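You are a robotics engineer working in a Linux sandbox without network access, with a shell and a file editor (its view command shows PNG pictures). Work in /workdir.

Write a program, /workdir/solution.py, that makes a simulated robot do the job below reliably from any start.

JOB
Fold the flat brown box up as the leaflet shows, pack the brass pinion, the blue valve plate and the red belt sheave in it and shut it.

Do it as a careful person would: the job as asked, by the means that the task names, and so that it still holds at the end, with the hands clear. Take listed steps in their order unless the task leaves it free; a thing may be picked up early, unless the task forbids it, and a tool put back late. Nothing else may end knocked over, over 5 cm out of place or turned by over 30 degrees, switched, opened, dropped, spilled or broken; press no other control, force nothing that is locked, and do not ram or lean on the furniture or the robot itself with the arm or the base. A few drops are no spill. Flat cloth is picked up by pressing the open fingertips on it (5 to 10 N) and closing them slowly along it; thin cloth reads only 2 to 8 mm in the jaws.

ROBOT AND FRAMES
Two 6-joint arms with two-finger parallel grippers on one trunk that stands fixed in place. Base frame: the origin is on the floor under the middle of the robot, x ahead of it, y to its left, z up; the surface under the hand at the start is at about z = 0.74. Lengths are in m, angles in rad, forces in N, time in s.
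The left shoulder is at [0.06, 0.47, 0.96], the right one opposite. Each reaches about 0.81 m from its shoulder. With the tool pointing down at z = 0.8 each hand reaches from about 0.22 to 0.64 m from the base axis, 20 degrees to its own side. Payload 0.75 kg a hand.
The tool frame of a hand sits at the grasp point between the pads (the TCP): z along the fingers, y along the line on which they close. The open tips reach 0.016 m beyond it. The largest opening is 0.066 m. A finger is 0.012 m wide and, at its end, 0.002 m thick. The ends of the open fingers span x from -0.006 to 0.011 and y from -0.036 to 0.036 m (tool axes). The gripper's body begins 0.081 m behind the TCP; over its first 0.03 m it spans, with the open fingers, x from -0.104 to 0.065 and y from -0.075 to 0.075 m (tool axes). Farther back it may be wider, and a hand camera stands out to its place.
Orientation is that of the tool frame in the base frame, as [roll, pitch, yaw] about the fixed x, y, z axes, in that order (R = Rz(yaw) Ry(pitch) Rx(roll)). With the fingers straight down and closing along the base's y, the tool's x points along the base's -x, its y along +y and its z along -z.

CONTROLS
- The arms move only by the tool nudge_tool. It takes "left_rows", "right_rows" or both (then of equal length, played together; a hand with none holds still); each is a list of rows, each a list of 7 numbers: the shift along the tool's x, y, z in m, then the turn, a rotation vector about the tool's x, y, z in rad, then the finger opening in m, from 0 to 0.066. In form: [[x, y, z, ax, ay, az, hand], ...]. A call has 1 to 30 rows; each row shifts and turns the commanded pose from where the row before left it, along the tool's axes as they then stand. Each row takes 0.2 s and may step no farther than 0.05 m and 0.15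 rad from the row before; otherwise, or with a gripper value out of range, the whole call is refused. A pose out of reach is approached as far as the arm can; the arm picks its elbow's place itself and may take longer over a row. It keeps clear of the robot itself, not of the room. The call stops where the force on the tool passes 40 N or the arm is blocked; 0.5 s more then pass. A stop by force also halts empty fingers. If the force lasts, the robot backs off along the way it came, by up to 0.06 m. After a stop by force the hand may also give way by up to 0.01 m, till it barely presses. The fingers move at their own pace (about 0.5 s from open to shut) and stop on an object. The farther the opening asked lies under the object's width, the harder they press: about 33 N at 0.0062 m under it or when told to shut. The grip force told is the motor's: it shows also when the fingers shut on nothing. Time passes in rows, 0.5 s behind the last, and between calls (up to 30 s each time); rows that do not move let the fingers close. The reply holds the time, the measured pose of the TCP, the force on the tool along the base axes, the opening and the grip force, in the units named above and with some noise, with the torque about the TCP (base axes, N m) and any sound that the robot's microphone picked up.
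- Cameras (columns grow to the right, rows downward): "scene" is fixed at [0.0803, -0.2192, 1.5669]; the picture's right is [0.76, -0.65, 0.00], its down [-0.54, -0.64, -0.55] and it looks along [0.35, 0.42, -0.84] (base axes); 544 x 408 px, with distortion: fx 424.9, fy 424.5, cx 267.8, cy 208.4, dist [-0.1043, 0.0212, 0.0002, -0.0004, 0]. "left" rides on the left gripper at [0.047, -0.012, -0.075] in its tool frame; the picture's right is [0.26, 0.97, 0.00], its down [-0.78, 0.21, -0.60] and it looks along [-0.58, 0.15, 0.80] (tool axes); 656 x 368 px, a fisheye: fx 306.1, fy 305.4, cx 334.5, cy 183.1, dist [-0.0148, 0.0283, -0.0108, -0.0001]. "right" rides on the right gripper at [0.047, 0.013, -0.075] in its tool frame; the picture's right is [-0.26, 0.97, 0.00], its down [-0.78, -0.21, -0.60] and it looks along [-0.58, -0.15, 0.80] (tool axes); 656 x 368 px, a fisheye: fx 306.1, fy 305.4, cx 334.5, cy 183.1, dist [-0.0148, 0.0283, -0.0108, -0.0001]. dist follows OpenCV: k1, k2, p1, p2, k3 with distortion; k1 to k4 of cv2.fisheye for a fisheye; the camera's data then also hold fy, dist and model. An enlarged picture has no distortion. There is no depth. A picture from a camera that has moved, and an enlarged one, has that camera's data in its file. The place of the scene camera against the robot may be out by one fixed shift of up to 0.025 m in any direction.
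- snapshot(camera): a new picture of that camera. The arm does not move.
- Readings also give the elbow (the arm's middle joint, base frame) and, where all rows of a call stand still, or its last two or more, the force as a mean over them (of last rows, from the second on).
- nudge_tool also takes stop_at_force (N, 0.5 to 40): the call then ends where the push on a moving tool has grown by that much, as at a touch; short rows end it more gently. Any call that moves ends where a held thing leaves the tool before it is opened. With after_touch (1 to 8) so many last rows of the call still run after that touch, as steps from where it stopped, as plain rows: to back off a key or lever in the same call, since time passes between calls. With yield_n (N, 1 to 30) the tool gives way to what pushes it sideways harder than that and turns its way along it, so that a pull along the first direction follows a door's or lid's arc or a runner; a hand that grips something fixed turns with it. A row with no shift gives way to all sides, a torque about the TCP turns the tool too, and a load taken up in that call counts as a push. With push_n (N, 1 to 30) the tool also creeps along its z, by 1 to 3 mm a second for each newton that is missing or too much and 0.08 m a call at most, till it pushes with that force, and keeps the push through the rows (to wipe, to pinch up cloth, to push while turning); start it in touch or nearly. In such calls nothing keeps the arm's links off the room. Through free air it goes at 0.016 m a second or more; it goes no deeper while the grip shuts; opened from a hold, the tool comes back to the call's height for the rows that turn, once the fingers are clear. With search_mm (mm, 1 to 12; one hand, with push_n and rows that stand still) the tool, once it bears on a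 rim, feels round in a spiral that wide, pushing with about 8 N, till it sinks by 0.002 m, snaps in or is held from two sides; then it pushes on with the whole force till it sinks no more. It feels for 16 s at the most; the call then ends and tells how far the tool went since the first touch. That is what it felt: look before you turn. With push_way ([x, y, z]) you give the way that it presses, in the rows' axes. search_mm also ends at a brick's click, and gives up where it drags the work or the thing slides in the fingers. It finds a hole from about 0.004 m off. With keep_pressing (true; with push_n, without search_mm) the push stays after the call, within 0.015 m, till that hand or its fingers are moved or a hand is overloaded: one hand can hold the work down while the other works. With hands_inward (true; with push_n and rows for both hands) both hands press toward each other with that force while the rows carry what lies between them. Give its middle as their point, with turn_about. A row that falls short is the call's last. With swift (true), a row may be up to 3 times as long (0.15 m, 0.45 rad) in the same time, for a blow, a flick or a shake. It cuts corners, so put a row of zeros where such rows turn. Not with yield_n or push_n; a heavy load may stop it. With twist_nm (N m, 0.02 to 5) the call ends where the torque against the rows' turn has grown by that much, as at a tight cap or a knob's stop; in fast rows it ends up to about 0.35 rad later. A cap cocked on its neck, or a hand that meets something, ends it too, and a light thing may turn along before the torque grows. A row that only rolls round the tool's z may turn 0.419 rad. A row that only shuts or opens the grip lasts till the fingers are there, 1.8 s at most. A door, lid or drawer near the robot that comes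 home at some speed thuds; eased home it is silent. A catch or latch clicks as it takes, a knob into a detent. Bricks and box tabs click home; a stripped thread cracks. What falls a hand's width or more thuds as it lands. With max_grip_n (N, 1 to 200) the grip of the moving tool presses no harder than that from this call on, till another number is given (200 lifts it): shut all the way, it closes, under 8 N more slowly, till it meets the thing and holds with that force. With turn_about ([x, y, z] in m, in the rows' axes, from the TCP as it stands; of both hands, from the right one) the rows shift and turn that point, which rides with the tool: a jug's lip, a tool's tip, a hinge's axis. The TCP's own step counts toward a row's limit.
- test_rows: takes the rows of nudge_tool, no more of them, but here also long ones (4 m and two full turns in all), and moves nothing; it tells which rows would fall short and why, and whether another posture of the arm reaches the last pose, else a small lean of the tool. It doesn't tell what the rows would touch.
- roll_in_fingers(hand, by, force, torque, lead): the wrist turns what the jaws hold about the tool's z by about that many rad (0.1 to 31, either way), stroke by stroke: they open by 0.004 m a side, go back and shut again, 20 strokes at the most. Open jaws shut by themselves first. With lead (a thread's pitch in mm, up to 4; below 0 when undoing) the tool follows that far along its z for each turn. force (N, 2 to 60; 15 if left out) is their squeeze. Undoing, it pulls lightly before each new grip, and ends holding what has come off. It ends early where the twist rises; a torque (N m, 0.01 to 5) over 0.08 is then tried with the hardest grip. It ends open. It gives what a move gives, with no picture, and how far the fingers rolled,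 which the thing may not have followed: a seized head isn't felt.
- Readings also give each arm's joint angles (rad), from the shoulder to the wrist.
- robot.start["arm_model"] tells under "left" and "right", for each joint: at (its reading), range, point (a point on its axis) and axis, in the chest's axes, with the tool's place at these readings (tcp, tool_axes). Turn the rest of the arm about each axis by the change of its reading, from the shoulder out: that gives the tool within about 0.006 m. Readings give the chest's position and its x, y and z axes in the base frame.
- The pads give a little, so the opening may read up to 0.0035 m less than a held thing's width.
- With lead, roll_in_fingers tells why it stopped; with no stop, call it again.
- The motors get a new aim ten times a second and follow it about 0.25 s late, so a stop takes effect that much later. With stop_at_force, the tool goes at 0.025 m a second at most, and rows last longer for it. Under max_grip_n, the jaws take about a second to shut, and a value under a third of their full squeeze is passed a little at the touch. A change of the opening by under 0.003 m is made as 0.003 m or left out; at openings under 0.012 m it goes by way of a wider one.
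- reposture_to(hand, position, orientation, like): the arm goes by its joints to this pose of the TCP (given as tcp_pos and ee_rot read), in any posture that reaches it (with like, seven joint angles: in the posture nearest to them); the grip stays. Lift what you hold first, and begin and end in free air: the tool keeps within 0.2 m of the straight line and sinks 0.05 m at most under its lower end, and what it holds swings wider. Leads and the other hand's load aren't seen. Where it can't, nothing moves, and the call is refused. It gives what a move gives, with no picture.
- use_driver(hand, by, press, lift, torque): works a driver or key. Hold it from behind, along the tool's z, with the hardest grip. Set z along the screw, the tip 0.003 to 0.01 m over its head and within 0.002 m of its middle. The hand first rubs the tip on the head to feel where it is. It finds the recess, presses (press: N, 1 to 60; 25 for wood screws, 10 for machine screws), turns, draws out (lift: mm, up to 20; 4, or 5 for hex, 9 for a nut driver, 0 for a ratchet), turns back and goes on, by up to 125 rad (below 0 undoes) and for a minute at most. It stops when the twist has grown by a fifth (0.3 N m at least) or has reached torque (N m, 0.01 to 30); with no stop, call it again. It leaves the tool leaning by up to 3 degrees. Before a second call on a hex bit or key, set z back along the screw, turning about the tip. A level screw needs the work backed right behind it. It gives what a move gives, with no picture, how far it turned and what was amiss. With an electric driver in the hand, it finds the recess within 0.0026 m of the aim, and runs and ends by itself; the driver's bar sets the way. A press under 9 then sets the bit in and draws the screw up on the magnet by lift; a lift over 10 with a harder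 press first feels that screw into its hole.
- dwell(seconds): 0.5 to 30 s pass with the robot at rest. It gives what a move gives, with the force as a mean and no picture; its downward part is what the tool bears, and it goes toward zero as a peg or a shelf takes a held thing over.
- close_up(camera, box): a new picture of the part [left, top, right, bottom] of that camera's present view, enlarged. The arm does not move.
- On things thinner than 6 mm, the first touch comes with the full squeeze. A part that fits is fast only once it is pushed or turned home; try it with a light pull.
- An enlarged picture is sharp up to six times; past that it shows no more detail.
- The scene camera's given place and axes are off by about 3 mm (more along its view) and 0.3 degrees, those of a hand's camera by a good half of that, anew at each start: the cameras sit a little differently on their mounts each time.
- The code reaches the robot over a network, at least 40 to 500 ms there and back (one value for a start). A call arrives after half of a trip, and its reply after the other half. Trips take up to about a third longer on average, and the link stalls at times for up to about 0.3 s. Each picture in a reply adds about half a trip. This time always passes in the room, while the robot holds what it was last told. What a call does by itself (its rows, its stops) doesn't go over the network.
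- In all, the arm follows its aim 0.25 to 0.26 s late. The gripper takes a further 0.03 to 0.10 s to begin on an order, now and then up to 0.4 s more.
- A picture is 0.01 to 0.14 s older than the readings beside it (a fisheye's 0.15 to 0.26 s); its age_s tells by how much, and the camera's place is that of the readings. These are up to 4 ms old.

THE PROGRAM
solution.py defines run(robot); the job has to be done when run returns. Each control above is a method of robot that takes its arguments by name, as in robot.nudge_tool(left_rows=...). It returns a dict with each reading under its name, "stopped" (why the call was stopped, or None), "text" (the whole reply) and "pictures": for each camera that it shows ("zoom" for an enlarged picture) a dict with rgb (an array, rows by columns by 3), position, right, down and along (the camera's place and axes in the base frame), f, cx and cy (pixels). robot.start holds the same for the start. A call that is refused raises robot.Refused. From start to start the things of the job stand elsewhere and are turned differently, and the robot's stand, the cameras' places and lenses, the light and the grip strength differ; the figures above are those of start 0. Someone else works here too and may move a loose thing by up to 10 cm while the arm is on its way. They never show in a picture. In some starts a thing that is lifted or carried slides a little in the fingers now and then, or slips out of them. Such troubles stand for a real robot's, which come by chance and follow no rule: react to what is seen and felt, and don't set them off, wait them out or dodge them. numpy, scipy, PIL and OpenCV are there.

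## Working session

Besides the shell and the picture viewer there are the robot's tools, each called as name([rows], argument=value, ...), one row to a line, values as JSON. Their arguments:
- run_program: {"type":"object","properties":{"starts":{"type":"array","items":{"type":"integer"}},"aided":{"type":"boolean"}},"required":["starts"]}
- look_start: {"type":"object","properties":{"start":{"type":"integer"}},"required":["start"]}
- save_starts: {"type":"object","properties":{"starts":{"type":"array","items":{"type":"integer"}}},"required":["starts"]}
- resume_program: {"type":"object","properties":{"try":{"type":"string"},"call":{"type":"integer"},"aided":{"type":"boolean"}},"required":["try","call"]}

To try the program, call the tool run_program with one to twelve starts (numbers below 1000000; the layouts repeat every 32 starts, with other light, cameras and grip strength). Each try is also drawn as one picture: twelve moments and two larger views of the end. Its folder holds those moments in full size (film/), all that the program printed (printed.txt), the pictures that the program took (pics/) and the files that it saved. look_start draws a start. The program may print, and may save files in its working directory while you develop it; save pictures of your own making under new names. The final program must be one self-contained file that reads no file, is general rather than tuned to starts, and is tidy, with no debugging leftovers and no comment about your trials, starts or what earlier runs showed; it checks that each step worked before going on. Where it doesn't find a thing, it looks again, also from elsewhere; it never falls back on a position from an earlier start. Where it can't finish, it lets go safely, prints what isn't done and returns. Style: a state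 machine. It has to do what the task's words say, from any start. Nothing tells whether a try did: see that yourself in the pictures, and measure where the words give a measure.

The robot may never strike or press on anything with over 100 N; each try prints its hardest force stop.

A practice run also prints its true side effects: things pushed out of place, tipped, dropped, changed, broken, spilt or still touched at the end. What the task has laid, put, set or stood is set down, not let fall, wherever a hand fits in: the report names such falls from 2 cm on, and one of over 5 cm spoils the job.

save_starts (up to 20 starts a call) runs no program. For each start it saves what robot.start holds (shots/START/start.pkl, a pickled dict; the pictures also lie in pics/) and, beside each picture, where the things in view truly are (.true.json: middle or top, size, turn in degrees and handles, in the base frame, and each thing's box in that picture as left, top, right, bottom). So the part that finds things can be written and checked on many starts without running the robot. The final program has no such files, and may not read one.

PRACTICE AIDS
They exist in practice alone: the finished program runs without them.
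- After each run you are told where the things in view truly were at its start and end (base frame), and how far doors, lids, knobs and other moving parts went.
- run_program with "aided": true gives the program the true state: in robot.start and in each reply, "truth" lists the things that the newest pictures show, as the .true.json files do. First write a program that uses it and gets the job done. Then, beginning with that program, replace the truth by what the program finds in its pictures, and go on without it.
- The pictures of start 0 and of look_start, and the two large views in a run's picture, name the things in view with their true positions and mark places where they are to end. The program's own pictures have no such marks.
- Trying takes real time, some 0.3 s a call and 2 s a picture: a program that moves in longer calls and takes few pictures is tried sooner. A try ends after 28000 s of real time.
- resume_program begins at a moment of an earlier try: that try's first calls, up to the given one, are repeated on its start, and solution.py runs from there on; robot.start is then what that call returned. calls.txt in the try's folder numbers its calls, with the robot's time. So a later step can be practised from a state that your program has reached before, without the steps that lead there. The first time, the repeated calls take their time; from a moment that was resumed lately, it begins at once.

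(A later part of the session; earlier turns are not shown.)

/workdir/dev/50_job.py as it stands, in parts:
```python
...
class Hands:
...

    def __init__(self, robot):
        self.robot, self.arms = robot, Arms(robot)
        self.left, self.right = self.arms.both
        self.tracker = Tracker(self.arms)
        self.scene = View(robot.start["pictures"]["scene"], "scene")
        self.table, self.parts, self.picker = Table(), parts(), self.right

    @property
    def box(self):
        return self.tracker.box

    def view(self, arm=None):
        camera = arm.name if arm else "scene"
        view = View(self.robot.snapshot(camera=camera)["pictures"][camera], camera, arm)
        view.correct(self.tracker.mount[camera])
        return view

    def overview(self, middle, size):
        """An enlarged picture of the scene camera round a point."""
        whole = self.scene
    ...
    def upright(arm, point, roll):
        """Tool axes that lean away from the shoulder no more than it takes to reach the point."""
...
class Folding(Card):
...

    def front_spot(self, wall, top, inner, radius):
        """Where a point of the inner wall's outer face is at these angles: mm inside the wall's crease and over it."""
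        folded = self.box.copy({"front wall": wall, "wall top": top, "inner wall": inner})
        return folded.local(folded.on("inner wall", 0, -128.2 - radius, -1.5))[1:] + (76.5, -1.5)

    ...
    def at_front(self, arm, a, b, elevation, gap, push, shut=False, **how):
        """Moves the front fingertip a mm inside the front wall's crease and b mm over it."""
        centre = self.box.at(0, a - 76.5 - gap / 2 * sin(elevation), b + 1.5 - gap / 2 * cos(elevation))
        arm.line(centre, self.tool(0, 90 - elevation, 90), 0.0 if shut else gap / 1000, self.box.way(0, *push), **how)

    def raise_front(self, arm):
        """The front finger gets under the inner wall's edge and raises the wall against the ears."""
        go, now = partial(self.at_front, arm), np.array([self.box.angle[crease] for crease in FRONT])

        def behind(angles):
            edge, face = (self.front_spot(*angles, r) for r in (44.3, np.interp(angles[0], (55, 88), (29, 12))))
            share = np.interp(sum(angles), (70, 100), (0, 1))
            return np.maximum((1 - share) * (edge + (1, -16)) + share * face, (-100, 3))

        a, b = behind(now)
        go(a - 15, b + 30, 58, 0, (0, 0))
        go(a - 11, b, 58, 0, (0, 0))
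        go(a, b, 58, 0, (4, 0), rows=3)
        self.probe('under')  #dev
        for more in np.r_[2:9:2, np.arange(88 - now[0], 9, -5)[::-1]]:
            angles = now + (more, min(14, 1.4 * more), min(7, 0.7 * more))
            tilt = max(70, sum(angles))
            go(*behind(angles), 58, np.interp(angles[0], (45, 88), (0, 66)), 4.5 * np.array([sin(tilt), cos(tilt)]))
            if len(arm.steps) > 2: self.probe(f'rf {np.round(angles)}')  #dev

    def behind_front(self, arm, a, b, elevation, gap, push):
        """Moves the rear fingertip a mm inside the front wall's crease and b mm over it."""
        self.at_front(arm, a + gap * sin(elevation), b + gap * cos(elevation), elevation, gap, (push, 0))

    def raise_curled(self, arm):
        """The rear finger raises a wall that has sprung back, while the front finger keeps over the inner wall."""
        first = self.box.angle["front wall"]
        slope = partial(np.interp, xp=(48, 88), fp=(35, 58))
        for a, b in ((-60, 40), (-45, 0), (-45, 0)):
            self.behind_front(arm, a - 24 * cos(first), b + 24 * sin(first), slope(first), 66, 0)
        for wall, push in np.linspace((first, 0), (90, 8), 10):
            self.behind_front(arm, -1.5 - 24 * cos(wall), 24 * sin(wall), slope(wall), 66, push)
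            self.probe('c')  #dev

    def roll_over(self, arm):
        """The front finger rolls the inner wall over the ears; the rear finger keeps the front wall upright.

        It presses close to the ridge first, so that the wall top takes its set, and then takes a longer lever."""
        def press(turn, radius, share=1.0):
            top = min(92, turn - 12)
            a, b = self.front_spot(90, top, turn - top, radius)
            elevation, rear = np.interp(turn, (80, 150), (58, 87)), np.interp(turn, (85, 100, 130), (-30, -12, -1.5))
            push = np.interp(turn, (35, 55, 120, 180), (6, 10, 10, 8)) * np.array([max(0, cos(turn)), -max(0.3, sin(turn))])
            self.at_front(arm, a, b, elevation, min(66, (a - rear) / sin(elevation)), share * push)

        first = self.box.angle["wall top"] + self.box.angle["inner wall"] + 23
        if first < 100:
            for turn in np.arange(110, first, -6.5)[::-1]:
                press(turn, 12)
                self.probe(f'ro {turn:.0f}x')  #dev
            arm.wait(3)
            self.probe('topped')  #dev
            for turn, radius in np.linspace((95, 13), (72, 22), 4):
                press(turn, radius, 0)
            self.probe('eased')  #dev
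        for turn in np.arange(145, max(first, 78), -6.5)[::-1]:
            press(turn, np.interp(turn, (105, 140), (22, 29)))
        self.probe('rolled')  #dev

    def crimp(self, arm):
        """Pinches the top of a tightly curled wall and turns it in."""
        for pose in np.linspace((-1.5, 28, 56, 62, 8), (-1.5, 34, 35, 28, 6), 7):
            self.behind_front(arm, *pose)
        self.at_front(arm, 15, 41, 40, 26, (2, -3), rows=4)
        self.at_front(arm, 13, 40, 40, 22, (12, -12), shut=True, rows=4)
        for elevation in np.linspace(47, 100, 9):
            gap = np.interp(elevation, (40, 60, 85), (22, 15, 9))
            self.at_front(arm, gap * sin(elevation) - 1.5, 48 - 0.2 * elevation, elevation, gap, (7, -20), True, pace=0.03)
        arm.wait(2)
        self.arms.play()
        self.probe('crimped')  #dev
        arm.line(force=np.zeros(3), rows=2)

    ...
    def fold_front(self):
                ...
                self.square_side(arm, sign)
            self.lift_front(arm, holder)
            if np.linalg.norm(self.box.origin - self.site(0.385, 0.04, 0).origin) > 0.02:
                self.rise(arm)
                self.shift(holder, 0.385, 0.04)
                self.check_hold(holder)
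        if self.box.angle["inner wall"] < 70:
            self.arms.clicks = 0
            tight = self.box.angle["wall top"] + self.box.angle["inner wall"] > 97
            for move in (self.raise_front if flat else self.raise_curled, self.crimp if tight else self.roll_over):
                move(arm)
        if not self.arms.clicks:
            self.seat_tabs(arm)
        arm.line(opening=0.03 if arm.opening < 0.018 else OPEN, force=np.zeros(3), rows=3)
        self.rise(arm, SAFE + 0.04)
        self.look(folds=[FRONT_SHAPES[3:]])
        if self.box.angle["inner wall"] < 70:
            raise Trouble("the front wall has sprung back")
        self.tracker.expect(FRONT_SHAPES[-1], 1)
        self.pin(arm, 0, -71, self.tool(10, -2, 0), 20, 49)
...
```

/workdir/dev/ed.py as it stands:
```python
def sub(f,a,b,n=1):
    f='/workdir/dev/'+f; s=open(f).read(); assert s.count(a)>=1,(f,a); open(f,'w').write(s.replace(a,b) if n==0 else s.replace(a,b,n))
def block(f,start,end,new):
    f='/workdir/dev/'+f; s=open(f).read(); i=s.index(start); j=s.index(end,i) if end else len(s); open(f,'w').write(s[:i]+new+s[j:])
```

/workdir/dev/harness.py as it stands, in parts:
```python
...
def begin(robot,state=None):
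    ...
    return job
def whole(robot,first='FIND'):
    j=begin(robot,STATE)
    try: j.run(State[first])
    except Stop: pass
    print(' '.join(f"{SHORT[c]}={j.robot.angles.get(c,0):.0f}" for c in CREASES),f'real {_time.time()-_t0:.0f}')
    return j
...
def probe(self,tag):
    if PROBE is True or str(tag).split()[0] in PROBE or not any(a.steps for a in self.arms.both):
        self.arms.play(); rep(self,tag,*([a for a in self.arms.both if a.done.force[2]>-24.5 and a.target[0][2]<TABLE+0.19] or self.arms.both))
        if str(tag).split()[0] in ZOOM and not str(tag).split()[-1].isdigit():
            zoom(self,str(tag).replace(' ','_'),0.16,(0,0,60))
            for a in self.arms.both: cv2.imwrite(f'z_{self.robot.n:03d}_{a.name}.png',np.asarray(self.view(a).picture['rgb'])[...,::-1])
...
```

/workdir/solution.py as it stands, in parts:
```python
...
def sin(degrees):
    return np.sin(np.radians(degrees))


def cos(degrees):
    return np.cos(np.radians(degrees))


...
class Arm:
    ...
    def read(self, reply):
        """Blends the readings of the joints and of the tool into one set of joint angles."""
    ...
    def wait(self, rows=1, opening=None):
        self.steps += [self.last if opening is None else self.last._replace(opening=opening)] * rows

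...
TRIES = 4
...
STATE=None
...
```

```bash
cd /workdir && python3 - <<'E'
exec(open('dev/ed.py').read())
block('50_job.py','    def roll_over(self, arm):','    def crimp(self, arm):','''    def roll_over(self, arm):
        """The front finger rolls the inner wall over the ears; the rear finger keeps the front wall upright.

        It presses close to the ridge first, so that the wall top takes its set, and then takes a longer lever."""
        def press(turn, radius, rear=-1.5, bearing=True):
            top = min(92, turn - 12)
            a, b = self.front_spot(90, top, turn - top, radius)
            elevation = min(np.interp(turn, (80, 150), (58, 87)), np.degrees(np.arctan2(a - rear, b - 33)))
            push = np.interp(turn, (35, 55, 120, 180), (6, 10, 10, 8)) * np.array([max(0, cos(turn)), -max(0.3, sin(turn))])
            self.at_front(arm, a, b, elevation, min(66, (a - rear) / sin(elevation)), push if bearing else (5, 0))

        for turn in np.arange(108, self.curl + 23, -6.5)[::-1]:
            press(turn, 13, np.interp(turn, (55, 85, 108), (-45, -30, -8)))
        arm.wait(3)
        self.probe('topped')  #dev
        for turn, radius in ((100, 13), (88, 13), (76, 14), (64, 16), (60, 20), (62, 23), (68, 23)):
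            press(turn, radius, bearing=False)
        self.probe('eased')  #dev
        for turn in np.linspace(76, 145, 12):
            press(turn, np.interp(turn, (105, 140), (23, 29)))
        self.probe('rolled')  #dev

''')
sub('50_job.py','''            tight = self.box.angle["wall top"] + self.box.angle["inner wall"] > 97
            for move in (self.raise_front if flat else self.raise_curled, self.crimp if tight else self.roll_over):
                move(arm)
''','''            (self.raise_front if self.curl < 70 else self.raise_curled)(arm)
            self.probe('raised')  #dev
            (self.roll_over if self.curl < 97 else self.crimp)(arm)
''')
sub('50_job.py','''    def front_spot(self''','''    @property
    def curl(self):
        return self.box.angle["wall top"] + self.box.angle["inner wall"]

    def front_spot(self''')
sub('50_job.py',"(55, 88), (29, 12))","(55, 88), (29, 14))")
sub('harness.py','''def whole(robot,first='FIND'):
    j=begin(robot,STATE)''','''def which(robot):
    import base64,zlib
    if not isinstance(STATE,list): return STATE
    def d(s):
        r=pickle.loads(base64.b64decode(s))['arms']['reply']
        return sum(np.linalg.norm(np.subtract(r[k],robot.start[k])) for k in ('left_tcp_pos','right_tcp_pos'))+abs(r['clock']-robot.start['clock'])/2000
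    return min(STATE,key=d)
def whole(robot,first='FIND'):
    j=begin(robot,which(robot))''')
E
cat > dev/mk <<'E'
#!/bin/bash
# dev/mk [state.pkl ...] < experiment
cd /workdir; (cat dev/[1-8]*.py dev/dbg.py dev/harness.py; if [ -n "$1" ]; then echo -n "STATE=["; for f in "$@"; do echo -n "'$(base64 -w0 $f)',"; done; echo "]"; else echo STATE=None; fi; cat -) > solution.py; python3 -m py_compile solution.py
E
dev/mk runs/126_start164/state_108_FRONT_WALL.pkl runs/126_start164/state_137_FRONT_WALL.pkl runs/126_start166/state_145_FRONT_WALL.pkl runs/126_start166/state_168_FRONT_WALL.pkl <<'E'
PROBE=['kinked','raised','topped','eased','rolled']; STOP='BACK_WALL'; TRIES=2
def run(robot): whole(robot,'FRONT_WALL')
E
ls -la solution.py
```

```text
-rw-r--r-- 1 agent agent 2142465 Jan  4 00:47 solution.py
```

resume_program(try="126_start164", call=137, aided=true)

```text
start 164: the program ran to its end; ended at 364 s after 18 calls; force stops 0; side effects: sb box is still touched; picture: runs/127_start164/film.png
truly, at the start (base frame, m): flat brown box middle [0.392, 0.004, 0.741], turned -28.0 degrees; brass pinion middle [0.326, -0.302, 0.749], turned 19.0 degrees; flat brown box inside top [0.393, 0.006, 0.743], turned -28.0 degrees; blue valve plate middle [0.509, -0.22, 0.749], turned -106.0 degrees; red belt sheave middle [0.583, -0.29, 0.749], turned -176.0 degrees; flat brown box left front ear middle [0.244, -0.031, 0.741], turned to -0.0 degrees (shut 90.0, open 0.0); flat brown box left side middle [0.292, 0.058, 0.741], turned to 0.0 degrees (shut 90.0, open 0.0); flat brown box front wall middle [0.345, -0.083, 0.741], turned to -0.0 degrees (shut 90.0, open 0.0); flat brown box wall top middle [0.333, -0.106, 0.741], turned to -0.0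 degrees (shut 90.0, open 0.0); flat brown box inner wall middle [0.321, -0.128, 0.741], turned to 0.0 degrees (shut 90.0, open 0.0); flat brown box left back ear middle [0.339, 0.145, 0.741], turned to 0.0 degrees (shut 90.0, open 0.0); flat brown box back wall middle [0.44, 0.091, 0.741], turned to -0.0 degrees (shut 90.0, open 0.0); flat brown box right front ear middle [0.444, -0.14, 0.741], turned to -0.0 degrees (shut 90.0, open 0.0); flat brown box right side middle [0.493, -0.05, 0.741], turned to 0.0 degrees (shut 90.0, open 0.0); flat brown box left lid wing middle [0.394, 0.226, 0.741], turned to 0.0 degrees (shut 90.0, open 0.0); flat brown box right back ear middle [0.54, 0.036, 0.741], turned to 0.0 degrees (shut 90.0, open 0.0)
truly, at the end (base frame, m): flat brown box middle [0.379, 0.045, 0.741], turned 0.0 degrees; brass pinion middle [0.326, -0.302, 0.749], turned 19.0 degrees; flat brown box inside top [0.379, 0.046, 0.743], turned 0.0 degrees; blue valve plate middle [0.509, -0.22, 0.749], turned -106.0 degrees; red belt sheave middle [0.583, -0.29, 0.749], turned -176.0 degrees; flat brown box wall top middle [0.379, -0.029, 0.787], turned to 80.7 degrees (shut 90.0, open 0.0); flat brown box back wall middle [0.38, 0.144, 0.742], turned to 0.0 degrees (shut 90.0, open 0.0); flat brown box inner wall middle [0.379, -0.025, 0.765], turned to 98.3 degrees (shut 90.0, open 0.0); flat brown box front wall middle [0.379, -0.032, 0.764], turned to 89.4 degrees (shut 90.0, open 0.0); flat brown box left back ear middle [0.313, 0.118, 0.764], turned to 89.1 degrees (shut 90.0, open 0.0); flat brown box right back ear middle [0.446, 0.119, 0.764], turned to 87.7 degrees (shut 90.0, open 0.0); flat brown box left front ear middle [0.316, -0.029, 0.765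], turned to 89.6 degrees (shut 90.0, open 0.0); flat brown box right front ear middle [0.442, -0.029, 0.765], turned to 89.6 degrees (shut 90.0, open 0.0); flat brown box right side middle [0.471, 0.044, 0.764], turned to 88.7 degrees (shut 90.0, open 0.0); flat brown box left side middle [0.287, 0.045, 0.764], turned to 88.7 degrees (shut 90.0, open 0.0); flat brown box lid middle [0.38, 0.238, 0.742], turned to -0.1 degrees (shut 90.0, open 0.0)
truly, parts that move: flat brown box left front ear turns from 90 (shut) to 0 (open) degrees: -0 at the start, -29 to 130.7 on the way, 89.6 at the end; flat brown box left side turns from 90 (shut) to 0 (open) degrees: 0 at the start, 0 to 146.9 on the way, 88.7 at the end; flat brown box front wall turns from 90 (shut) to 0 (open) degrees: -0 at the start, -0 to 91.1 on the way, 89.4 at the end; flat brown box wall top turns from 90 (shut) to 0 (open) degrees: -0 at the start, -0.1 to 80.7 on the way, 80.7 at the end; flat brown box inner wall turns from 90 (shut) to 0 (open) degrees: 0 at the start, 0 to 104.4 on the way, 98.3 at the end; flat brown box left back ear turns from 90 (shut) to 0 (open) degrees: 0 at the start, -28.9 to 131.6 on the way, 89.1 at the end; flat brown box back wall turns from 90 (shut) to 0 (open) degrees: -0 at the start, -0 to 0.1 on the way, 0 at the end; flat brown box right front ear turns from 90 (shut) to 0 (open) degrees: -0 at the start, -35.6 to 133.4 on the way, 89.6 at the end
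fS=89 nS=89 fFE=90 nFE=90 fBE=88 nBE=89 FW=89 WT=81 IW=98 BW=0 L=-0 fW=0 nW=0 FL=0 real 400
```

resume_program(try="126_start166", call=168, aided=true)

```text
start 166: the program ran to its end; ended at 352 s after 19 calls; force stops 1, the hardest at 40 N; side effects: sb box is still touched; picture: runs/128_start166/film.png
truly, at the start (base frame, m): flat brown box middle [0.382, 0.317, 0.741], turned 2.0 degrees; brass pinion middle [0.418, 0.002, 0.749], turned 59.0 degrees; flat brown box inside top [0.382, 0.319, 0.743], turned 2.0 degrees; blue valve plate middle [0.515, 0.026, 0.749], turned 59.0 degrees; red belt sheave middle [0.465, -0.183, 0.749], turned -172.0 degrees; flat brown box front wall middle [0.386, 0.218, 0.741], turned to -0.0 degrees (shut 90.0, open 0.0); flat brown box right side middle [0.497, 0.321, 0.741], turned to 0.0 degrees (shut 90.0, open 0.0); flat brown box wall top middle [0.387, 0.192, 0.741], turned to -0.0 degrees (shut 90.0, open 0.0); flat brown box back wall middle [0.379, 0.417, 0.741], turned to -0.0 degrees (shut 90.0, open 0.0); flat brown box right front ear middle [0.5, 0.22, 0.741], turned to -0.0 degrees (shut 90.0, open 0.0); flat brown box left side middle [0.268, 0.313, 0.741], turned to 0.0 degrees (shut 90.0, open 0.0); flat brown box inner wall middle [0.388, 0.167, 0.741], turned to 0.0 degrees (shut 90.0, open 0.0); flat brown box right back ear middle [0.493, 0.42, 0.741], turned to 0.0 degrees (shut 90.0, open 0.0); flat brown box left front ear middle [0.272, 0.212, 0.741], turned to -0.0 degrees (shut 90.0, open 0.0); flat brown box left back ear middle [0.265, 0.412, 0.741], turned to 0.0 degrees (shut 90.0, open 0.0); flat brown box lid middle [0.376, 0.511, 0.741], turned to 0.0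 degrees (shut 90.0, open 0.0)
truly, at the end (base frame, m): flat brown box middle [0.385, 0.043, 0.741], turned 0.0 degrees; brass pinion middle [0.372, -0.231, 0.749], turned 44.0 degrees; flat brown box inside top [0.385, 0.045, 0.743], turned 0.0 degrees; blue valve plate middle [0.597, -0.09, 0.749], turned 35.0 degrees; flat brown box wall top middle [0.384, -0.03, 0.787], turned to 89.4 degrees (shut 90.0, open 0.0); flat brown box back wall middle [0.385, 0.142, 0.742], turned to 0.1 degrees (shut 90.0, open 0.0); flat brown box right back ear middle [0.451, 0.113, 0.763], turned to 96.0 degrees (shut 90.0, open 0.0); flat brown box inner wall middle [0.384, -0.027, 0.764], turned to 89.7 degrees (shut 90.0, open 0.0); flat brown box front wall middle [0.384, -0.034, 0.764], turned to 89.4 degrees (shut 90.0, open 0.0); flat brown box left back ear middle [0.319, 0.117, 0.764], turned to 89.2 degrees (shut 90.0, open 0.0); flat brown box right front ear middle [0.447, -0.031, 0.763], turned to 89.6 degrees (shut 90.0, open 0.0); flat brown box right side middle [0.476, 0.043, 0.764], turned to 91.6 degrees (shut 90.0, open 0.0); flat brown box left side middle [0.293, 0.044, 0.764], turned to 89.6 degrees (shut 90.0, open 0.0); flat brown box lid middle [0.386, 0.236, 0.742], turned to -0.1 degrees (shut 90.0, open 0.0); flat brown box right lid wing middle [0.49, 0.239, 0.742], turned to 0.1 degrees (shut 90.0, open 0.0); flat brown box left lid wing middle [0.282, 0.24, 0.742], turned to 0.1 degrees (shut 90.0, open 0.0)
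truly, parts that move: flat brown box front wall turns from 90 (shut) to 0 (open) degrees: -0 at the start, -0 to 90.6 on the way, 89.4 at the end; flat brown box right side turns from 90 (shut) to 0 (open) degrees: 0 at the start, 0 to 149.1 on the way, 91.6 at the end; flat brown box wall top turns from 90 (shut) to 0 (open) degrees: -0 at the start, -0.1 to 98.2 on the way, 89.4 at the end; flat brown box back wall turns from 90 (shut) to 0 (open) degrees: -0 at the start, -0 to 0.1 on the way, 0.1 at the end; flat brown box right front ear turns from 90 (shut) to 0 (open) degrees: -0 at the start, -36.8 to 141.2 on the way, 89.6 at the end; flat brown box left side turns from 90 (shut) to 0 (open) degrees: 0 at the start, 0 to 150.2 on the way, 89.6 at the end; flat brown box inner wall turns from 90 (shut) to 0 (open) degrees: 0 at the start, 0 to 108.8 on the way, 89.7 at the end; flat brown box right back ear turns from 90 (shut) to 0 (open) degrees: 0 at the start, -36.8 to 125.2 on the way, 96 at the end
fS=92 nS=90 fFE=90 nFE=90 fBE=96 nBE=89 FW=89 WT=89 IW=90 BW=0 L=-0 fW=0 nW=0 FL=0 real 380
```

```bash
cd /workdir && for d in runs/127_* runs/128_*; do cut -c1-150 $d/log.txt; done
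```

```text
## call 137 FRONT_WALL real 331
look 142 [353, 62, 217] m0.00 t=321 d[ 5 -3]-1 @[0.379, 0.044]0 WT=28/15 IW=20/33
   raised fS=87 nS=88 fFE=90 nFE=90 fBE=88 nBE=89 FW=61 WT=67 IW=36 @=[0.379, 0.044]0 | r [-7 -88 41] e[-7 3 -1] F[-1 1 5] g65.9
   topped fS=92 nS=92 fFE=110 nFE=110 FW=70 WT=35 IW=86 | r [-6 -72 38] e[-6 -1 0] F[-11 -14 17] g36.7
   eased fS=89 nS=90 fFE=104 nFE=104 FW=91 IW=45 | r [-4 -64 45] e[-4 0 -2] F[-4 -12 -2] g36.7
   rolled fFE=89 nFE=89 FW=87 WT=72 IW=81 | r [-3 -66 17] e[-3 -1 -5] F[-6 -7 4] g26.6
   HALT stopped in row 3 (right hand): the held  [('left', [-2.0, 1.0, 2.0], 0.0), ('right', [0.0, 3.0, -0.0], 24.8)]
   seated nS=88 FW=90 WT=76 IW=104 | r [-1 -74 12] e[-1 -1 1] F[-6 -8 6] g8.6
   HEARD 150 click, click
   pushed WT=78 IW=101 | r [0 -75  7] e[0 -2 -3] F[7 11 -5] g16.2
look 154 [424, 61, 133] m0.00 t=356 d[ 6 -4]-1 @[0.379, 0.045]0 FW=90/88 WT=78/89 IW=101/102(3)
   pressed WT=81 IW=98 | r [0 -70 78] e[0 1 -2] F[0 0 -4] g0.0
## call 155 BACK_WALL real 400
!! fS=89 nS=89 fFE=90 nFE=90 fBE=88 nBE=89 FW=89 WT=81 IW=98 BW=0 L=-0 fW=0 nW=0 FL=0 real 400
## call 168 FRONT_WALL real 305
   drag l -25 F[ 3. -1. 26.] z-0
look 174 [370, 100, 288] m0.02 t=313 d[1 0]-0 @[0.385, 0.043]0 nS=90/89 WT=52/36 IW=3/20
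   raised fS=92 nS=90 fFE=90 nFE=92 fBE=96 nBE=89 FW=63 WT=92 IW=8 @=[0.385, 0.043]0 | r [-7 -87 35] e[-7 0 -3] F[-1 1 6] g65.9
   topped fFE=141 nFE=149 FW=66 WT=86 IW=28 | r [-6 -74 38] e[-6 -3 -1] F[-9 -12 15] g37.8
   eased fFE=91 nFE=92 FW=91 WT=56 IW=11 | r [-6 -63 46] e[-6 1 -2] F[-1 -6 -5] g37.0
   rolled nFE=90 FW=88 WT=98 IW=44 | r [-4 -65 21] e[-4 0 -1] F[-8 -8 8] g26.2
   seated WT=96 IW=63 | r [-2 -68 17] e[-2 5 7] F[-6 -9 12] g18.9
   seated FW=90 WT=70 IW=109 | r [-3 -72 11] e[-3 1 0] F[-7 -9 5] g9.5
   HEARD 182 click, click
   pushed WT=79 IW=100 | r [-3 -74  7] e[-3 -1 -3] F[7 8 -4] g15.7
look 186 [334, 104, 129] m0.02 t=345 d[1 0]-0 @[0.385, 0.043]0 nFE=90/90 FW=90/89 WT=79/81(5) IW=100/91(6)
   pressed WT=89 IW=90 | r [-2 -70 78] e[-2 1 -2] F[2 0 -4] g0.0
## call 187 BACK_WALL real 380
!! fS=92 nS=90 fFE=90 nFE=90 fBE=96 nBE=89 FW=89 WT=89 IW=90 BW=0 L=-0 fW=0 nW=0 FL=0 real 380
```

```bash
cd /workdir && python3 - <<'E'
exec(open('dev/ed.py').read())
block('50_job.py','    def roll_over(self, arm):','    def crimp(self, arm):','''    def roll_over(self, arm):
        """Rolls the inner wall over the ears: close to the ridge until the wall top is set, then with a longer lever."""
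        for turn in np.linspace(75, 108, 6):
            self.on_inner(arm, turn, 13)
        arm.wait(3)
        self.probe('topped')  #dev
        for turn, radius in ((100, 13), (88, 13), (76, 14), (64, 16), (60, 20), (62, 23), (68, 23)):
            self.on_inner(arm, turn, radius, bearing=False)
        self.probe('eased')  #dev
        for turn in np.linspace(76, 145, 12):
            self.on_inner(arm, turn, np.interp(turn, (105, 140), (23, 29)))
        self.probe('rolled')  #dev

''')
sub('50_job.py','''    def raise_front(self, arm):
        """The front finger gets under the inner wall's edge and raises the wall against the ears."""''','''    def behind_front(self, arm, a, b, elevation, gap, push):
        """Moves the rear fingertip there instead."""
        self.at_front(arm, a + gap * sin(elevation), b + gap * cos(elevation), elevation, gap, (push, 0))

    def on_inner(self, arm, turn, radius, rear=-1.5, bearing=True):
        """Puts the front finger on the inner wall, curled that far, and the rear one behind the front wall."""
        top = min(92, turn - 12)
        a, b = self.front_spot(90, top, turn - top, radius)
        elevation = min(np.interp(turn, (80, 150), (58, 87)), np.degrees(np.arctan2(a - rear, b - 33 - 0.4 * rear)))
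        push = np.interp(turn, (35, 55, 120, 180), (6, 10, 10, 8)) * np.array([max(0, cos(turn)), -max(0.3, sin(turn))])
        self.at_front(arm, a, b, elevation, min(66, (a - rear) / sin(elevation)), push if bearing else (5, 0))

    def raise_front(self, arm):
        """The front finger gets under the inner wall's edge and raises the wall; the rear one stands it upright."""''')
sub('50_job.py','''    def behind_front(self, arm, a, b, elevation, gap, push):
        """Moves the rear fingertip a mm inside the front wall's crease and b mm over it."""
        self.at_front(arm, a + gap * sin(elevation), b + gap * cos(elevation), elevation, gap, (push, 0))

''','')
sub('50_job.py','''            if len(arm.steps) > 2: self.probe(f'rf {np.round(angles)}')  #dev
''','''        for turn in np.arange(66, self.curl + 23, -6.5)[::-1]:
            self.on_inner(arm, turn, 13, -45)
        self.probe('rf')  #dev
        for rear in (-36, -27, -19, -12, -6, -1.5, -1.5):
            self.on_inner(arm, 66, 13, rear, bearing=False)
''')
E
dev/mk runs/126_start164/state_108_FRONT_WALL.pkl runs/126_start164/state_137_FRONT_WALL.pkl runs/126_start166/state_145_FRONT_WALL.pkl runs/126_start166/state_168_FRONT_WALL.pkl <<'E'
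PROBE=['rf','raised','topped','eased','rolled']; STOP='BACK_WALL'; TRIES=2
def run(robot): whole(robot,'FRONT_WALL')
E
```

```text
(no output)
```

resume_program(try="126_start164", call=137, aided=true)

```text
start 164: the program ran to its end; ended at 366 s after 19 calls; force stops 0; side effects: sb box is still touched; picture: runs/129_start164/film.png
truly, at the start (base frame, m): flat brown box middle [0.392, 0.004, 0.741], turned -28.0 degrees; brass pinion middle [0.326, -0.302, 0.749], turned 19.0 degrees; flat brown box inside top [0.393, 0.006, 0.743], turned -28.0 degrees; blue valve plate middle [0.509, -0.22, 0.749], turned -106.0 degrees; red belt sheave middle [0.583, -0.29, 0.749], turned -176.0 degrees; flat brown box left front ear middle [0.244, -0.031, 0.741], turned to -0.0 degrees (shut 90.0, open 0.0); flat brown box left side middle [0.292, 0.058, 0.741], turned to 0.0 degrees (shut 90.0, open 0.0); flat brown box front wall middle [0.345, -0.083, 0.741], turned to -0.0 degrees (shut 90.0, open 0.0); flat brown box wall top middle [0.333, -0.106, 0.741], turned to -0.0 degrees (shut 90.0, open 0.0); flat brown box inner wall middle [0.321, -0.128, 0.741], turned to 0.0 degrees (shut 90.0, open 0.0); flat brown box left back ear middle [0.339, 0.145, 0.741], turned to 0.0 degrees (shut 90.0, open 0.0); flat brown box back wall middle [0.44, 0.091, 0.741], turned to -0.0 degrees (shut 90.0, open 0.0); flat brown box right front ear middle [0.444, -0.14, 0.741], turned to -0.0 degrees (shut 90.0, open 0.0); flat brown box right side middle [0.493, -0.05, 0.741], turned to 0.0 degrees (shut 90.0, open 0.0); flat brown box left lid wing middle [0.394, 0.226, 0.741], turned to 0.0 degrees (shut 90.0, open 0.0); flat brown box right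 back ear middle [0.54, 0.036, 0.741], turned to 0.0 degrees (shut 90.0, open 0.0)
truly, at the end (base frame, m): flat brown box middle [0.379, 0.045, 0.741], turned 0.0 degrees; brass pinion middle [0.326, -0.302, 0.749], turned 19.0 degrees; flat brown box inside top [0.379, 0.047, 0.743], turned 0.0 degrees; blue valve plate middle [0.509, -0.22, 0.749], turned -106.0 degrees; red belt sheave middle [0.583, -0.29, 0.749], turned -176.0 degrees; flat brown box wall top middle [0.379, -0.028, 0.787], turned to 90.3 degrees (shut 90.0, open 0.0); flat brown box back wall middle [0.379, 0.145, 0.741], turned to 0.0 degrees (shut 90.0, open 0.0); flat brown box inner wall middle [0.379, -0.024, 0.764], turned to 88.8 degrees (shut 90.0, open 0.0); flat brown box front wall middle [0.379, -0.032, 0.764], turned to 89.4 degrees (shut 90.0, open 0.0); flat brown box right back ear middle [0.446, 0.12, 0.764], turned to 87.7 degrees (shut 90.0, open 0.0); flat brown box left back ear middle [0.313, 0.119, 0.764], turned to 89.1 degrees (shut 90.0, open 0.0); flat brown box left front ear middle [0.316, -0.028, 0.764], turned to 89.6 degrees (shut 90.0, open 0.0); flat brown box right front ear middle [0.443, -0.028, 0.764], turned to 89.6 degrees (shut 90.0, open 0.0); flat brown box right side middle [0.471, 0.045, 0.764], turned to 89.2 degrees (shut 90.0, open 0.0); flat brown box left side middle [0.288, 0.045, 0.764], turned to 89.4 degrees (shut 90.0, open 0.0); flat brown box lid middle [0.379, 0.239, 0.741], turned to -0.0 degrees (shut 90.0, open 0.0)
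truly, parts that move: flat brown box left front ear turns from 90 (shut) to 0 (open) degrees: -0 at the start, -0 to 107.5 on the way, 89.6 at the end; flat brown box left side turns from 90 (shut) to 0 (open) degrees: 0 at the start, 0 to 90.1 on the way, 89.4 at the end; flat brown box front wall turns from 90 (shut) to 0 (open) degrees: -0 at the start, -0 to 91.3 on the way, 89.4 at the end; flat brown box wall top turns from 90 (shut) to 0 (open) degrees: -0 at the start, -0 to 97.4 on the way, 90.3 at the end; flat brown box inner wall turns from 90 (shut) to 0 (open) degrees: 0 at the start, 0 to 108.4 on the way, 88.8 at the end; flat brown box left back ear turns from 90 (shut) to 0 (open) degrees: 0 at the start, 0 to 89.1 on the way, 89.1 at the end; flat brown box back wall turns from 90 (shut) to 0 (open) degrees: -0 at the start, -0 to -0 on the way, 0 at the end; flat brown box right front ear turns from 90 (shut) to 0 (open) degrees: -0 at the start, -0 to 107.5 on the way, 89.6 at the end
fS=89 nS=89 fFE=90 nFE=90 fBE=88 nBE=89 FW=89 WT=90 IW=89 BW=0 L=-0 fW=0 nW=0 FL=0 real 71
```

resume_program(try="126_start164", call=108, aided=true)

```text
start 164: the program ran to its end; ended at 316 s after 28 calls; force stops 0; side effects: sb box is still touched; picture: runs/130_start164/film.png
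truly, at the start (base frame, m): flat brown box middle [0.392, 0.004, 0.741], turned -28.0 degrees; brass pinion middle [0.326, -0.302, 0.749], turned 19.0 degrees; flat brown box inside top [0.393, 0.006, 0.743], turned -28.0 degrees; blue valve plate middle [0.509, -0.22, 0.749], turned -106.0 degrees; red belt sheave middle [0.583, -0.29, 0.749], turned -176.0 degrees; flat brown box left front ear middle [0.244, -0.031, 0.741], turned to -0.0 degrees (shut 90.0, open 0.0); flat brown box left side middle [0.292, 0.058, 0.741], turned to 0.0 degrees (shut 90.0, open 0.0); flat brown box front wall middle [0.345, -0.083, 0.741], turned to -0.0 degrees (shut 90.0, open 0.0); flat brown box wall top middle [0.333, -0.106, 0.741], turned to -0.0 degrees (shut 90.0, open 0.0); flat brown box inner wall middle [0.321, -0.128, 0.741], turned to 0.0 degrees (shut 90.0, open 0.0); flat brown box left back ear middle [0.339, 0.145, 0.741], turned to 0.0 degrees (shut 90.0, open 0.0); flat brown box back wall middle [0.44, 0.091, 0.741], turned to -0.0 degrees (shut 90.0, open 0.0); flat brown box right front ear middle [0.444, -0.14, 0.741], turned to -0.0 degrees (shut 90.0, open 0.0); flat brown box right side middle [0.493, -0.05, 0.741], turned to 0.0 degrees (shut 90.0, open 0.0); flat brown box left lid wing middle [0.394, 0.226, 0.741], turned to 0.0 degrees (shut 90.0, open 0.0); flat brown box right back ear middle [0.54, 0.036, 0.741], turned to 0.0 degrees (shut 90.0, open 0.0)
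truly, at the end (base frame, m): flat brown box middle [0.378, 0.045, 0.741], turned -1.0 degrees; brass pinion middle [0.326, -0.302, 0.749], turned 19.0 degrees; flat brown box inside top [0.378, 0.046, 0.743], turned -1.0 degrees; blue valve plate middle [0.509, -0.22, 0.749], turned -106.0 degrees; red belt sheave middle [0.583, -0.29, 0.749], turned -176.0 degrees; flat brown box wall top middle [0.377, -0.029, 0.787], turned to 90.0 degrees (shut 90.0, open 0.0); flat brown box back wall middle [0.379, 0.144, 0.742], turned to 0.0 degrees (shut 90.0, open 0.0); flat brown box inner wall middle [0.377, -0.025, 0.764], turned to 89.1 degrees (shut 90.0, open 0.0); flat brown box front wall middle [0.377, -0.032, 0.764], turned to 89.3 degrees (shut 90.0, open 0.0); flat brown box left back ear middle [0.312, 0.119, 0.764], turned to 89.1 degrees (shut 90.0, open 0.0); flat brown box right back ear middle [0.445, 0.118, 0.764], turned to 87.7 degrees (shut 90.0, open 0.0); flat brown box left front ear middle [0.314, -0.028, 0.764], turned to 89.6 degrees (shut 90.0, open 0.0); flat brown box right front ear middle [0.44, -0.029, 0.764], turned to 89.6 degrees (shut 90.0, open 0.0); flat brown box right side middle [0.47, 0.044, 0.764], turned to 89.2 degrees (shut 90.0, open 0.0); flat brown box left side middle [0.286, 0.046, 0.764], turned to 89.2 degrees (shut 90.0, open 0.0); flat brown box lid middle [0.38, 0.238, 0.742], turned to -0.0 degrees (shut 90.0, open 0.0)
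truly, parts that move: flat brown box left front ear turns from 90 (shut) to 0 (open) degrees: -0 at the start, -29 to 130.7 on the way, 89.6 at the end; flat brown box left side turns from 90 (shut) to 0 (open) degrees: 0 at the start, 0 to 146.9 on the way, 89.2 at the end; flat brown box front wall turns from 90 (shut) to 0 (open) degrees: -0 at the start, -0 to 90.7 on the way, 89.3 at the end; flat brown box wall top turns from 90 (shut) to 0 (open) degrees: -0 at the start, -0.1 to 98 on the way, 90 at the end; flat brown box inner wall turns from 90 (shut) to 0 (open) degrees: 0 at the start, 0 to 99.5 on the way, 89.1 at the end; flat brown box left back ear turns from 90 (shut) to 0 (open) degrees: 0 at the start, -28.9 to 131.6 on the way, 89.1 at the end; flat brown box back wall turns from 90 (shut) to 0 (open) degrees: -0 at the start, -0 to 0.1 on the way, 0 at the end; flat brown box right front ear turns from 90 (shut) to 0 (open) degrees: -0 at the start, -35.6 to 133.4 on the way, 89.6 at the end
fS=89 nS=89 fFE=90 nFE=90 fBE=88 nBE=89 FW=89 WT=90 IW=89 BW=0 L=-0 fW=0 nW=0 FL=0 real 363
```

resume_program(try="126_start166", call=145, aided=true)

```text
start 166: the program ran to its end; ended at 320 s after 29 calls; force stops 0; side effects: sb box is still touched; picture: runs/131_start166/film.png
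truly, at the start (base frame, m): flat brown box middle [0.382, 0.317, 0.741], turned 2.0 degrees; brass pinion middle [0.418, 0.002, 0.749], turned 59.0 degrees; flat brown box inside top [0.382, 0.319, 0.743], turned 2.0 degrees; blue valve plate middle [0.515, 0.026, 0.749], turned 59.0 degrees; red belt sheave middle [0.465, -0.183, 0.749], turned -172.0 degrees; flat brown box front wall middle [0.386, 0.218, 0.741], turned to -0.0 degrees (shut 90.0, open 0.0); flat brown box right side middle [0.497, 0.321, 0.741], turned to 0.0 degrees (shut 90.0, open 0.0); flat brown box wall top middle [0.387, 0.192, 0.741], turned to -0.0 degrees (shut 90.0, open 0.0); flat brown box back wall middle [0.379, 0.417, 0.741], turned to -0.0 degrees (shut 90.0, open 0.0); flat brown box right front ear middle [0.5, 0.22, 0.741], turned to -0.0 degrees (shut 90.0, open 0.0); flat brown box left side middle [0.268, 0.313, 0.741], turned to 0.0 degrees (shut 90.0, open 0.0); flat brown box inner wall middle [0.388, 0.167, 0.741], turned to 0.0 degrees (shut 90.0, open 0.0); flat brown box right back ear middle [0.493, 0.42, 0.741], turned to 0.0 degrees (shut 90.0, open 0.0); flat brown box left front ear middle [0.272, 0.212, 0.741], turned to -0.0 degrees (shut 90.0, open 0.0); flat brown box left back ear middle [0.265, 0.412, 0.741], turned to 0.0 degrees (shut 90.0, open 0.0); flat brown box lid middle [0.376, 0.511, 0.741], turned to 0.0 degrees (shut 90.0, open 0.0)
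truly, at the end (base frame, m): flat brown box middle [0.383, 0.04, 0.741], turned -1.0 degrees; brass pinion middle [0.372, -0.231, 0.749], turned 44.0 degrees; flat brown box inside top [0.383, 0.041, 0.743], turned -1.0 degrees; blue valve plate middle [0.597, -0.09, 0.749], turned 35.0 degrees; flat brown box wall top middle [0.382, -0.034, 0.787], turned to 87.8 degrees (shut 90.0, open 0.0); flat brown box back wall middle [0.384, 0.139, 0.742], turned to 0.1 degrees (shut 90.0, open 0.0); flat brown box right back ear middle [0.449, 0.109, 0.763], turned to 96.0 degrees (shut 90.0, open 0.0); flat brown box inner wall middle [0.382, -0.03, 0.765], turned to 91.3 degrees (shut 90.0, open 0.0); flat brown box front wall middle [0.382, -0.037, 0.764], turned to 89.4 degrees (shut 90.0, open 0.0); flat brown box left back ear middle [0.317, 0.114, 0.764], turned to 89.3 degrees (shut 90.0, open 0.0); flat brown box right front ear middle [0.444, -0.034, 0.763], turned to 89.6 degrees (shut 90.0, open 0.0); flat brown box right side middle [0.474, 0.039, 0.764], turned to 91.4 degrees (shut 90.0, open 0.0); flat brown box left side middle [0.291, 0.041, 0.764], turned to 90.1 degrees (shut 90.0, open 0.0); flat brown box lid middle [0.385, 0.233, 0.742], turned to -0.1 degrees (shut 90.0, open 0.0); flat brown box right lid wing middle [0.489, 0.235, 0.742], turned to 0.1 degrees (shut 90.0, open 0.0); flat brown box left lid wing middle [0.28, 0.237, 0.742], turned to 0.1 degrees (shut 90.0, open 0.0)
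truly, parts that move: flat brown box front wall turns from 90 (shut) to 0 (open) degrees: -0 at the start, -0 to 91.2 on the way, 89.4 at the end; flat brown box right side turns from 90 (shut) to 0 (open) degrees: 0 at the start, 0 to 149.1 on the way, 91.4 at the end; flat brown box wall top turns from 90 (shut) to 0 (open) degrees: -0 at the start, -0.1 to 98.4 on the way, 87.8 at the end; flat brown box back wall turns from 90 (shut) to 0 (open) degrees: -0 at the start, -0 to 0.1 on the way, 0.1 at the end; flat brown box right front ear turns from 90 (shut) to 0 (open) degrees: -0 at the start, -36.8 to 132.7 on the way, 89.6 at the end; flat brown box left side turns from 90 (shut) to 0 (open) degrees: 0 at the start, 0 to 150.2 on the way, 90.1 at the end; flat brown box inner wall turns from 90 (shut) to 0 (open) degrees: 0 at the start, 0 to 99.9 on the way, 91.3 at the end; flat brown box right back ear turns from 90 (shut) to 0 (open) degrees: 0 at the start, -36.8 to 125.2 on the way, 96 at the end
fS=91 nS=90 fFE=90 nFE=90 fBE=96 nBE=89 FW=89 WT=88 IW=91 BW=0 L=-0 fW=0 nW=0 FL=0 real 349
```

```bash
cd /workdir && for d in runs/129_* runs/130_* runs/131_*; do grep -v -E "^look|drag|HALT|##" $d/log.txt | cut -c1-150; done
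```

```text
   rf fS=87 nS=88 fFE=90 nFE=90 fBE=88 nBE=89 FW=60 WT=66 IW=36 @=[0.379, 0.044]0 | r [-6 -88 42] e[-6 3 0] F[-1 1 3] g65.9
   raised fFE=108 nFE=108 FW=91 WT=39 IW=26 | r [-5 -68 47] e[-5 1 2] F[-3 -12  9] g31.0
   topped fFE=102 nFE=102 WT=69 IW=38 | r [-2 -68 42] e[-2 0 3] F[-9 -11 17] g22.7
   eased WT=46 IW=26 | r [1 -64 47] e[1 1 0] F[-2 -8 -3] g37.4
   rolled fS=90 nS=90 fFE=90 nFE=90 FW=88 WT=97 IW=52 | r [0 -66 20] e[0 -1 -2] F[-7 -11  7] g24.5
   seated FW=90 WT=70 IW=108 | r [2 -72 15] e[2 1 5] F[-8 -12 10] g9.4
   HEARD 151 click, click
   pushed WT=79 IW=100 | r [1 -72  8] e[1 1 -2] F[6 10 -4] g16.6
   pressed WT=90 IW=89 | r [0 -71 78] e[0 0 -2] F[0 -1 -4] g0.0
!! fS=89 nS=89 fFE=90 nFE=90 fBE=88 nBE=89 FW=89 WT=90 IW=89 BW=0 L=-0 fW=0 nW=0 FL=0 real 71
   rf fS=88 nS=88 fFE=91 nFE=90 fBE=88 nBE=89 FW=63 WT=94 IW=12 @=[0.378, 0.045]-1 | r [-1 -87 34] e[-1 0 -5] F[-2 -5 5] g65.9
   raised nFE=92 FW=91 WT=57 IW=4 | r [0 -68 47] e[0 1 1] F[-1 -7 6] g31.0
   topped fS=90 nS=90 fFE=93 WT=98 IW=12 | r [0 -69 37] e[0 -2 -2] F[-5 -6 11] g24.8
   eased fS=88 WT=61 IW=3 | r [0 -64 48] e[0 0 1] F[-3 -11  0] g37.4
   rolled fS=90 fFE=90 nFE=90 FW=88 WT=98 IW=47 | r [2 -66 22] e[2 -1 0] F[-5 -9 8] g26.3
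   HEARD 130 click, click
   seated FW=90 WT=81 IW=100 | r [3 -74 14] e[3 -1 3] F[-8 -11 11] g8.6
   pushed IW=97 | r [2 -74  6] e[2 -1 -4] F[7 10 -4] g16.2
   pressed WT=90 IW=89 | r [0 -72 78] e[0 -1 -2] F[0 1 -6] g0.0
!! fS=89 nS=89 fFE=90 nFE=90 fBE=88 nBE=89 FW=89 WT=90 IW=89 BW=0 L=-0 fW=0 nW=0 FL=0 real 363
   rf fS=92 nS=90 fFE=90 nFE=92 fBE=96 nBE=89 FW=91 WT=54 IW=12 @=[0.383, 0.04]-1 | r [-4 -82 38] e[-4 5 -1] F[-4 -5 9] g65.9
   raised fFE=106 nFE=106 WT=45 IW=9 | r [-2 -67 47] e[-2 2 2] F[-1 -8 8] g30.0
   topped fFE=91 nFE=93 WT=97 IW=12 | r [-1 -68 35] e[-1 -1 -3] F[-3 -4 8] g24.3
   eased WT=60 IW=4 | r [-2 -63 46] e[-2 1 -1] F[-1 -6 -4] g37.0
   rolled nS=92 FW=89 WT=98 IW=40 | r [0 -64 23] e[0 1 0] F[-7 -8 8] g27.3
   seated nFE=90 IW=62 | r [2 -68 18] e[2 5 8] F[-6 -8 12] g18.6
   HEARD 168 click, click
   seated nS=90 WT=81 IW=100 | r [1 -73 10] e[1 0 -1] F[-6 -8 6] g8.4
   pushed IW=98 | r [2 -75  6] e[2 -2 -3] F[7 9 -4] g16.2
   pressed WT=88 IW=91 | r [0 -69 79] e[0 2 -1] F[1 1 -4] g0.0
!! fS=91 nS=90 fFE=90 nFE=90 fBE=96 nBE=89 FW=89 WT=88 IW=91 BW=0 L=-0 fW=0 nW=0 FL=0 real 349
```

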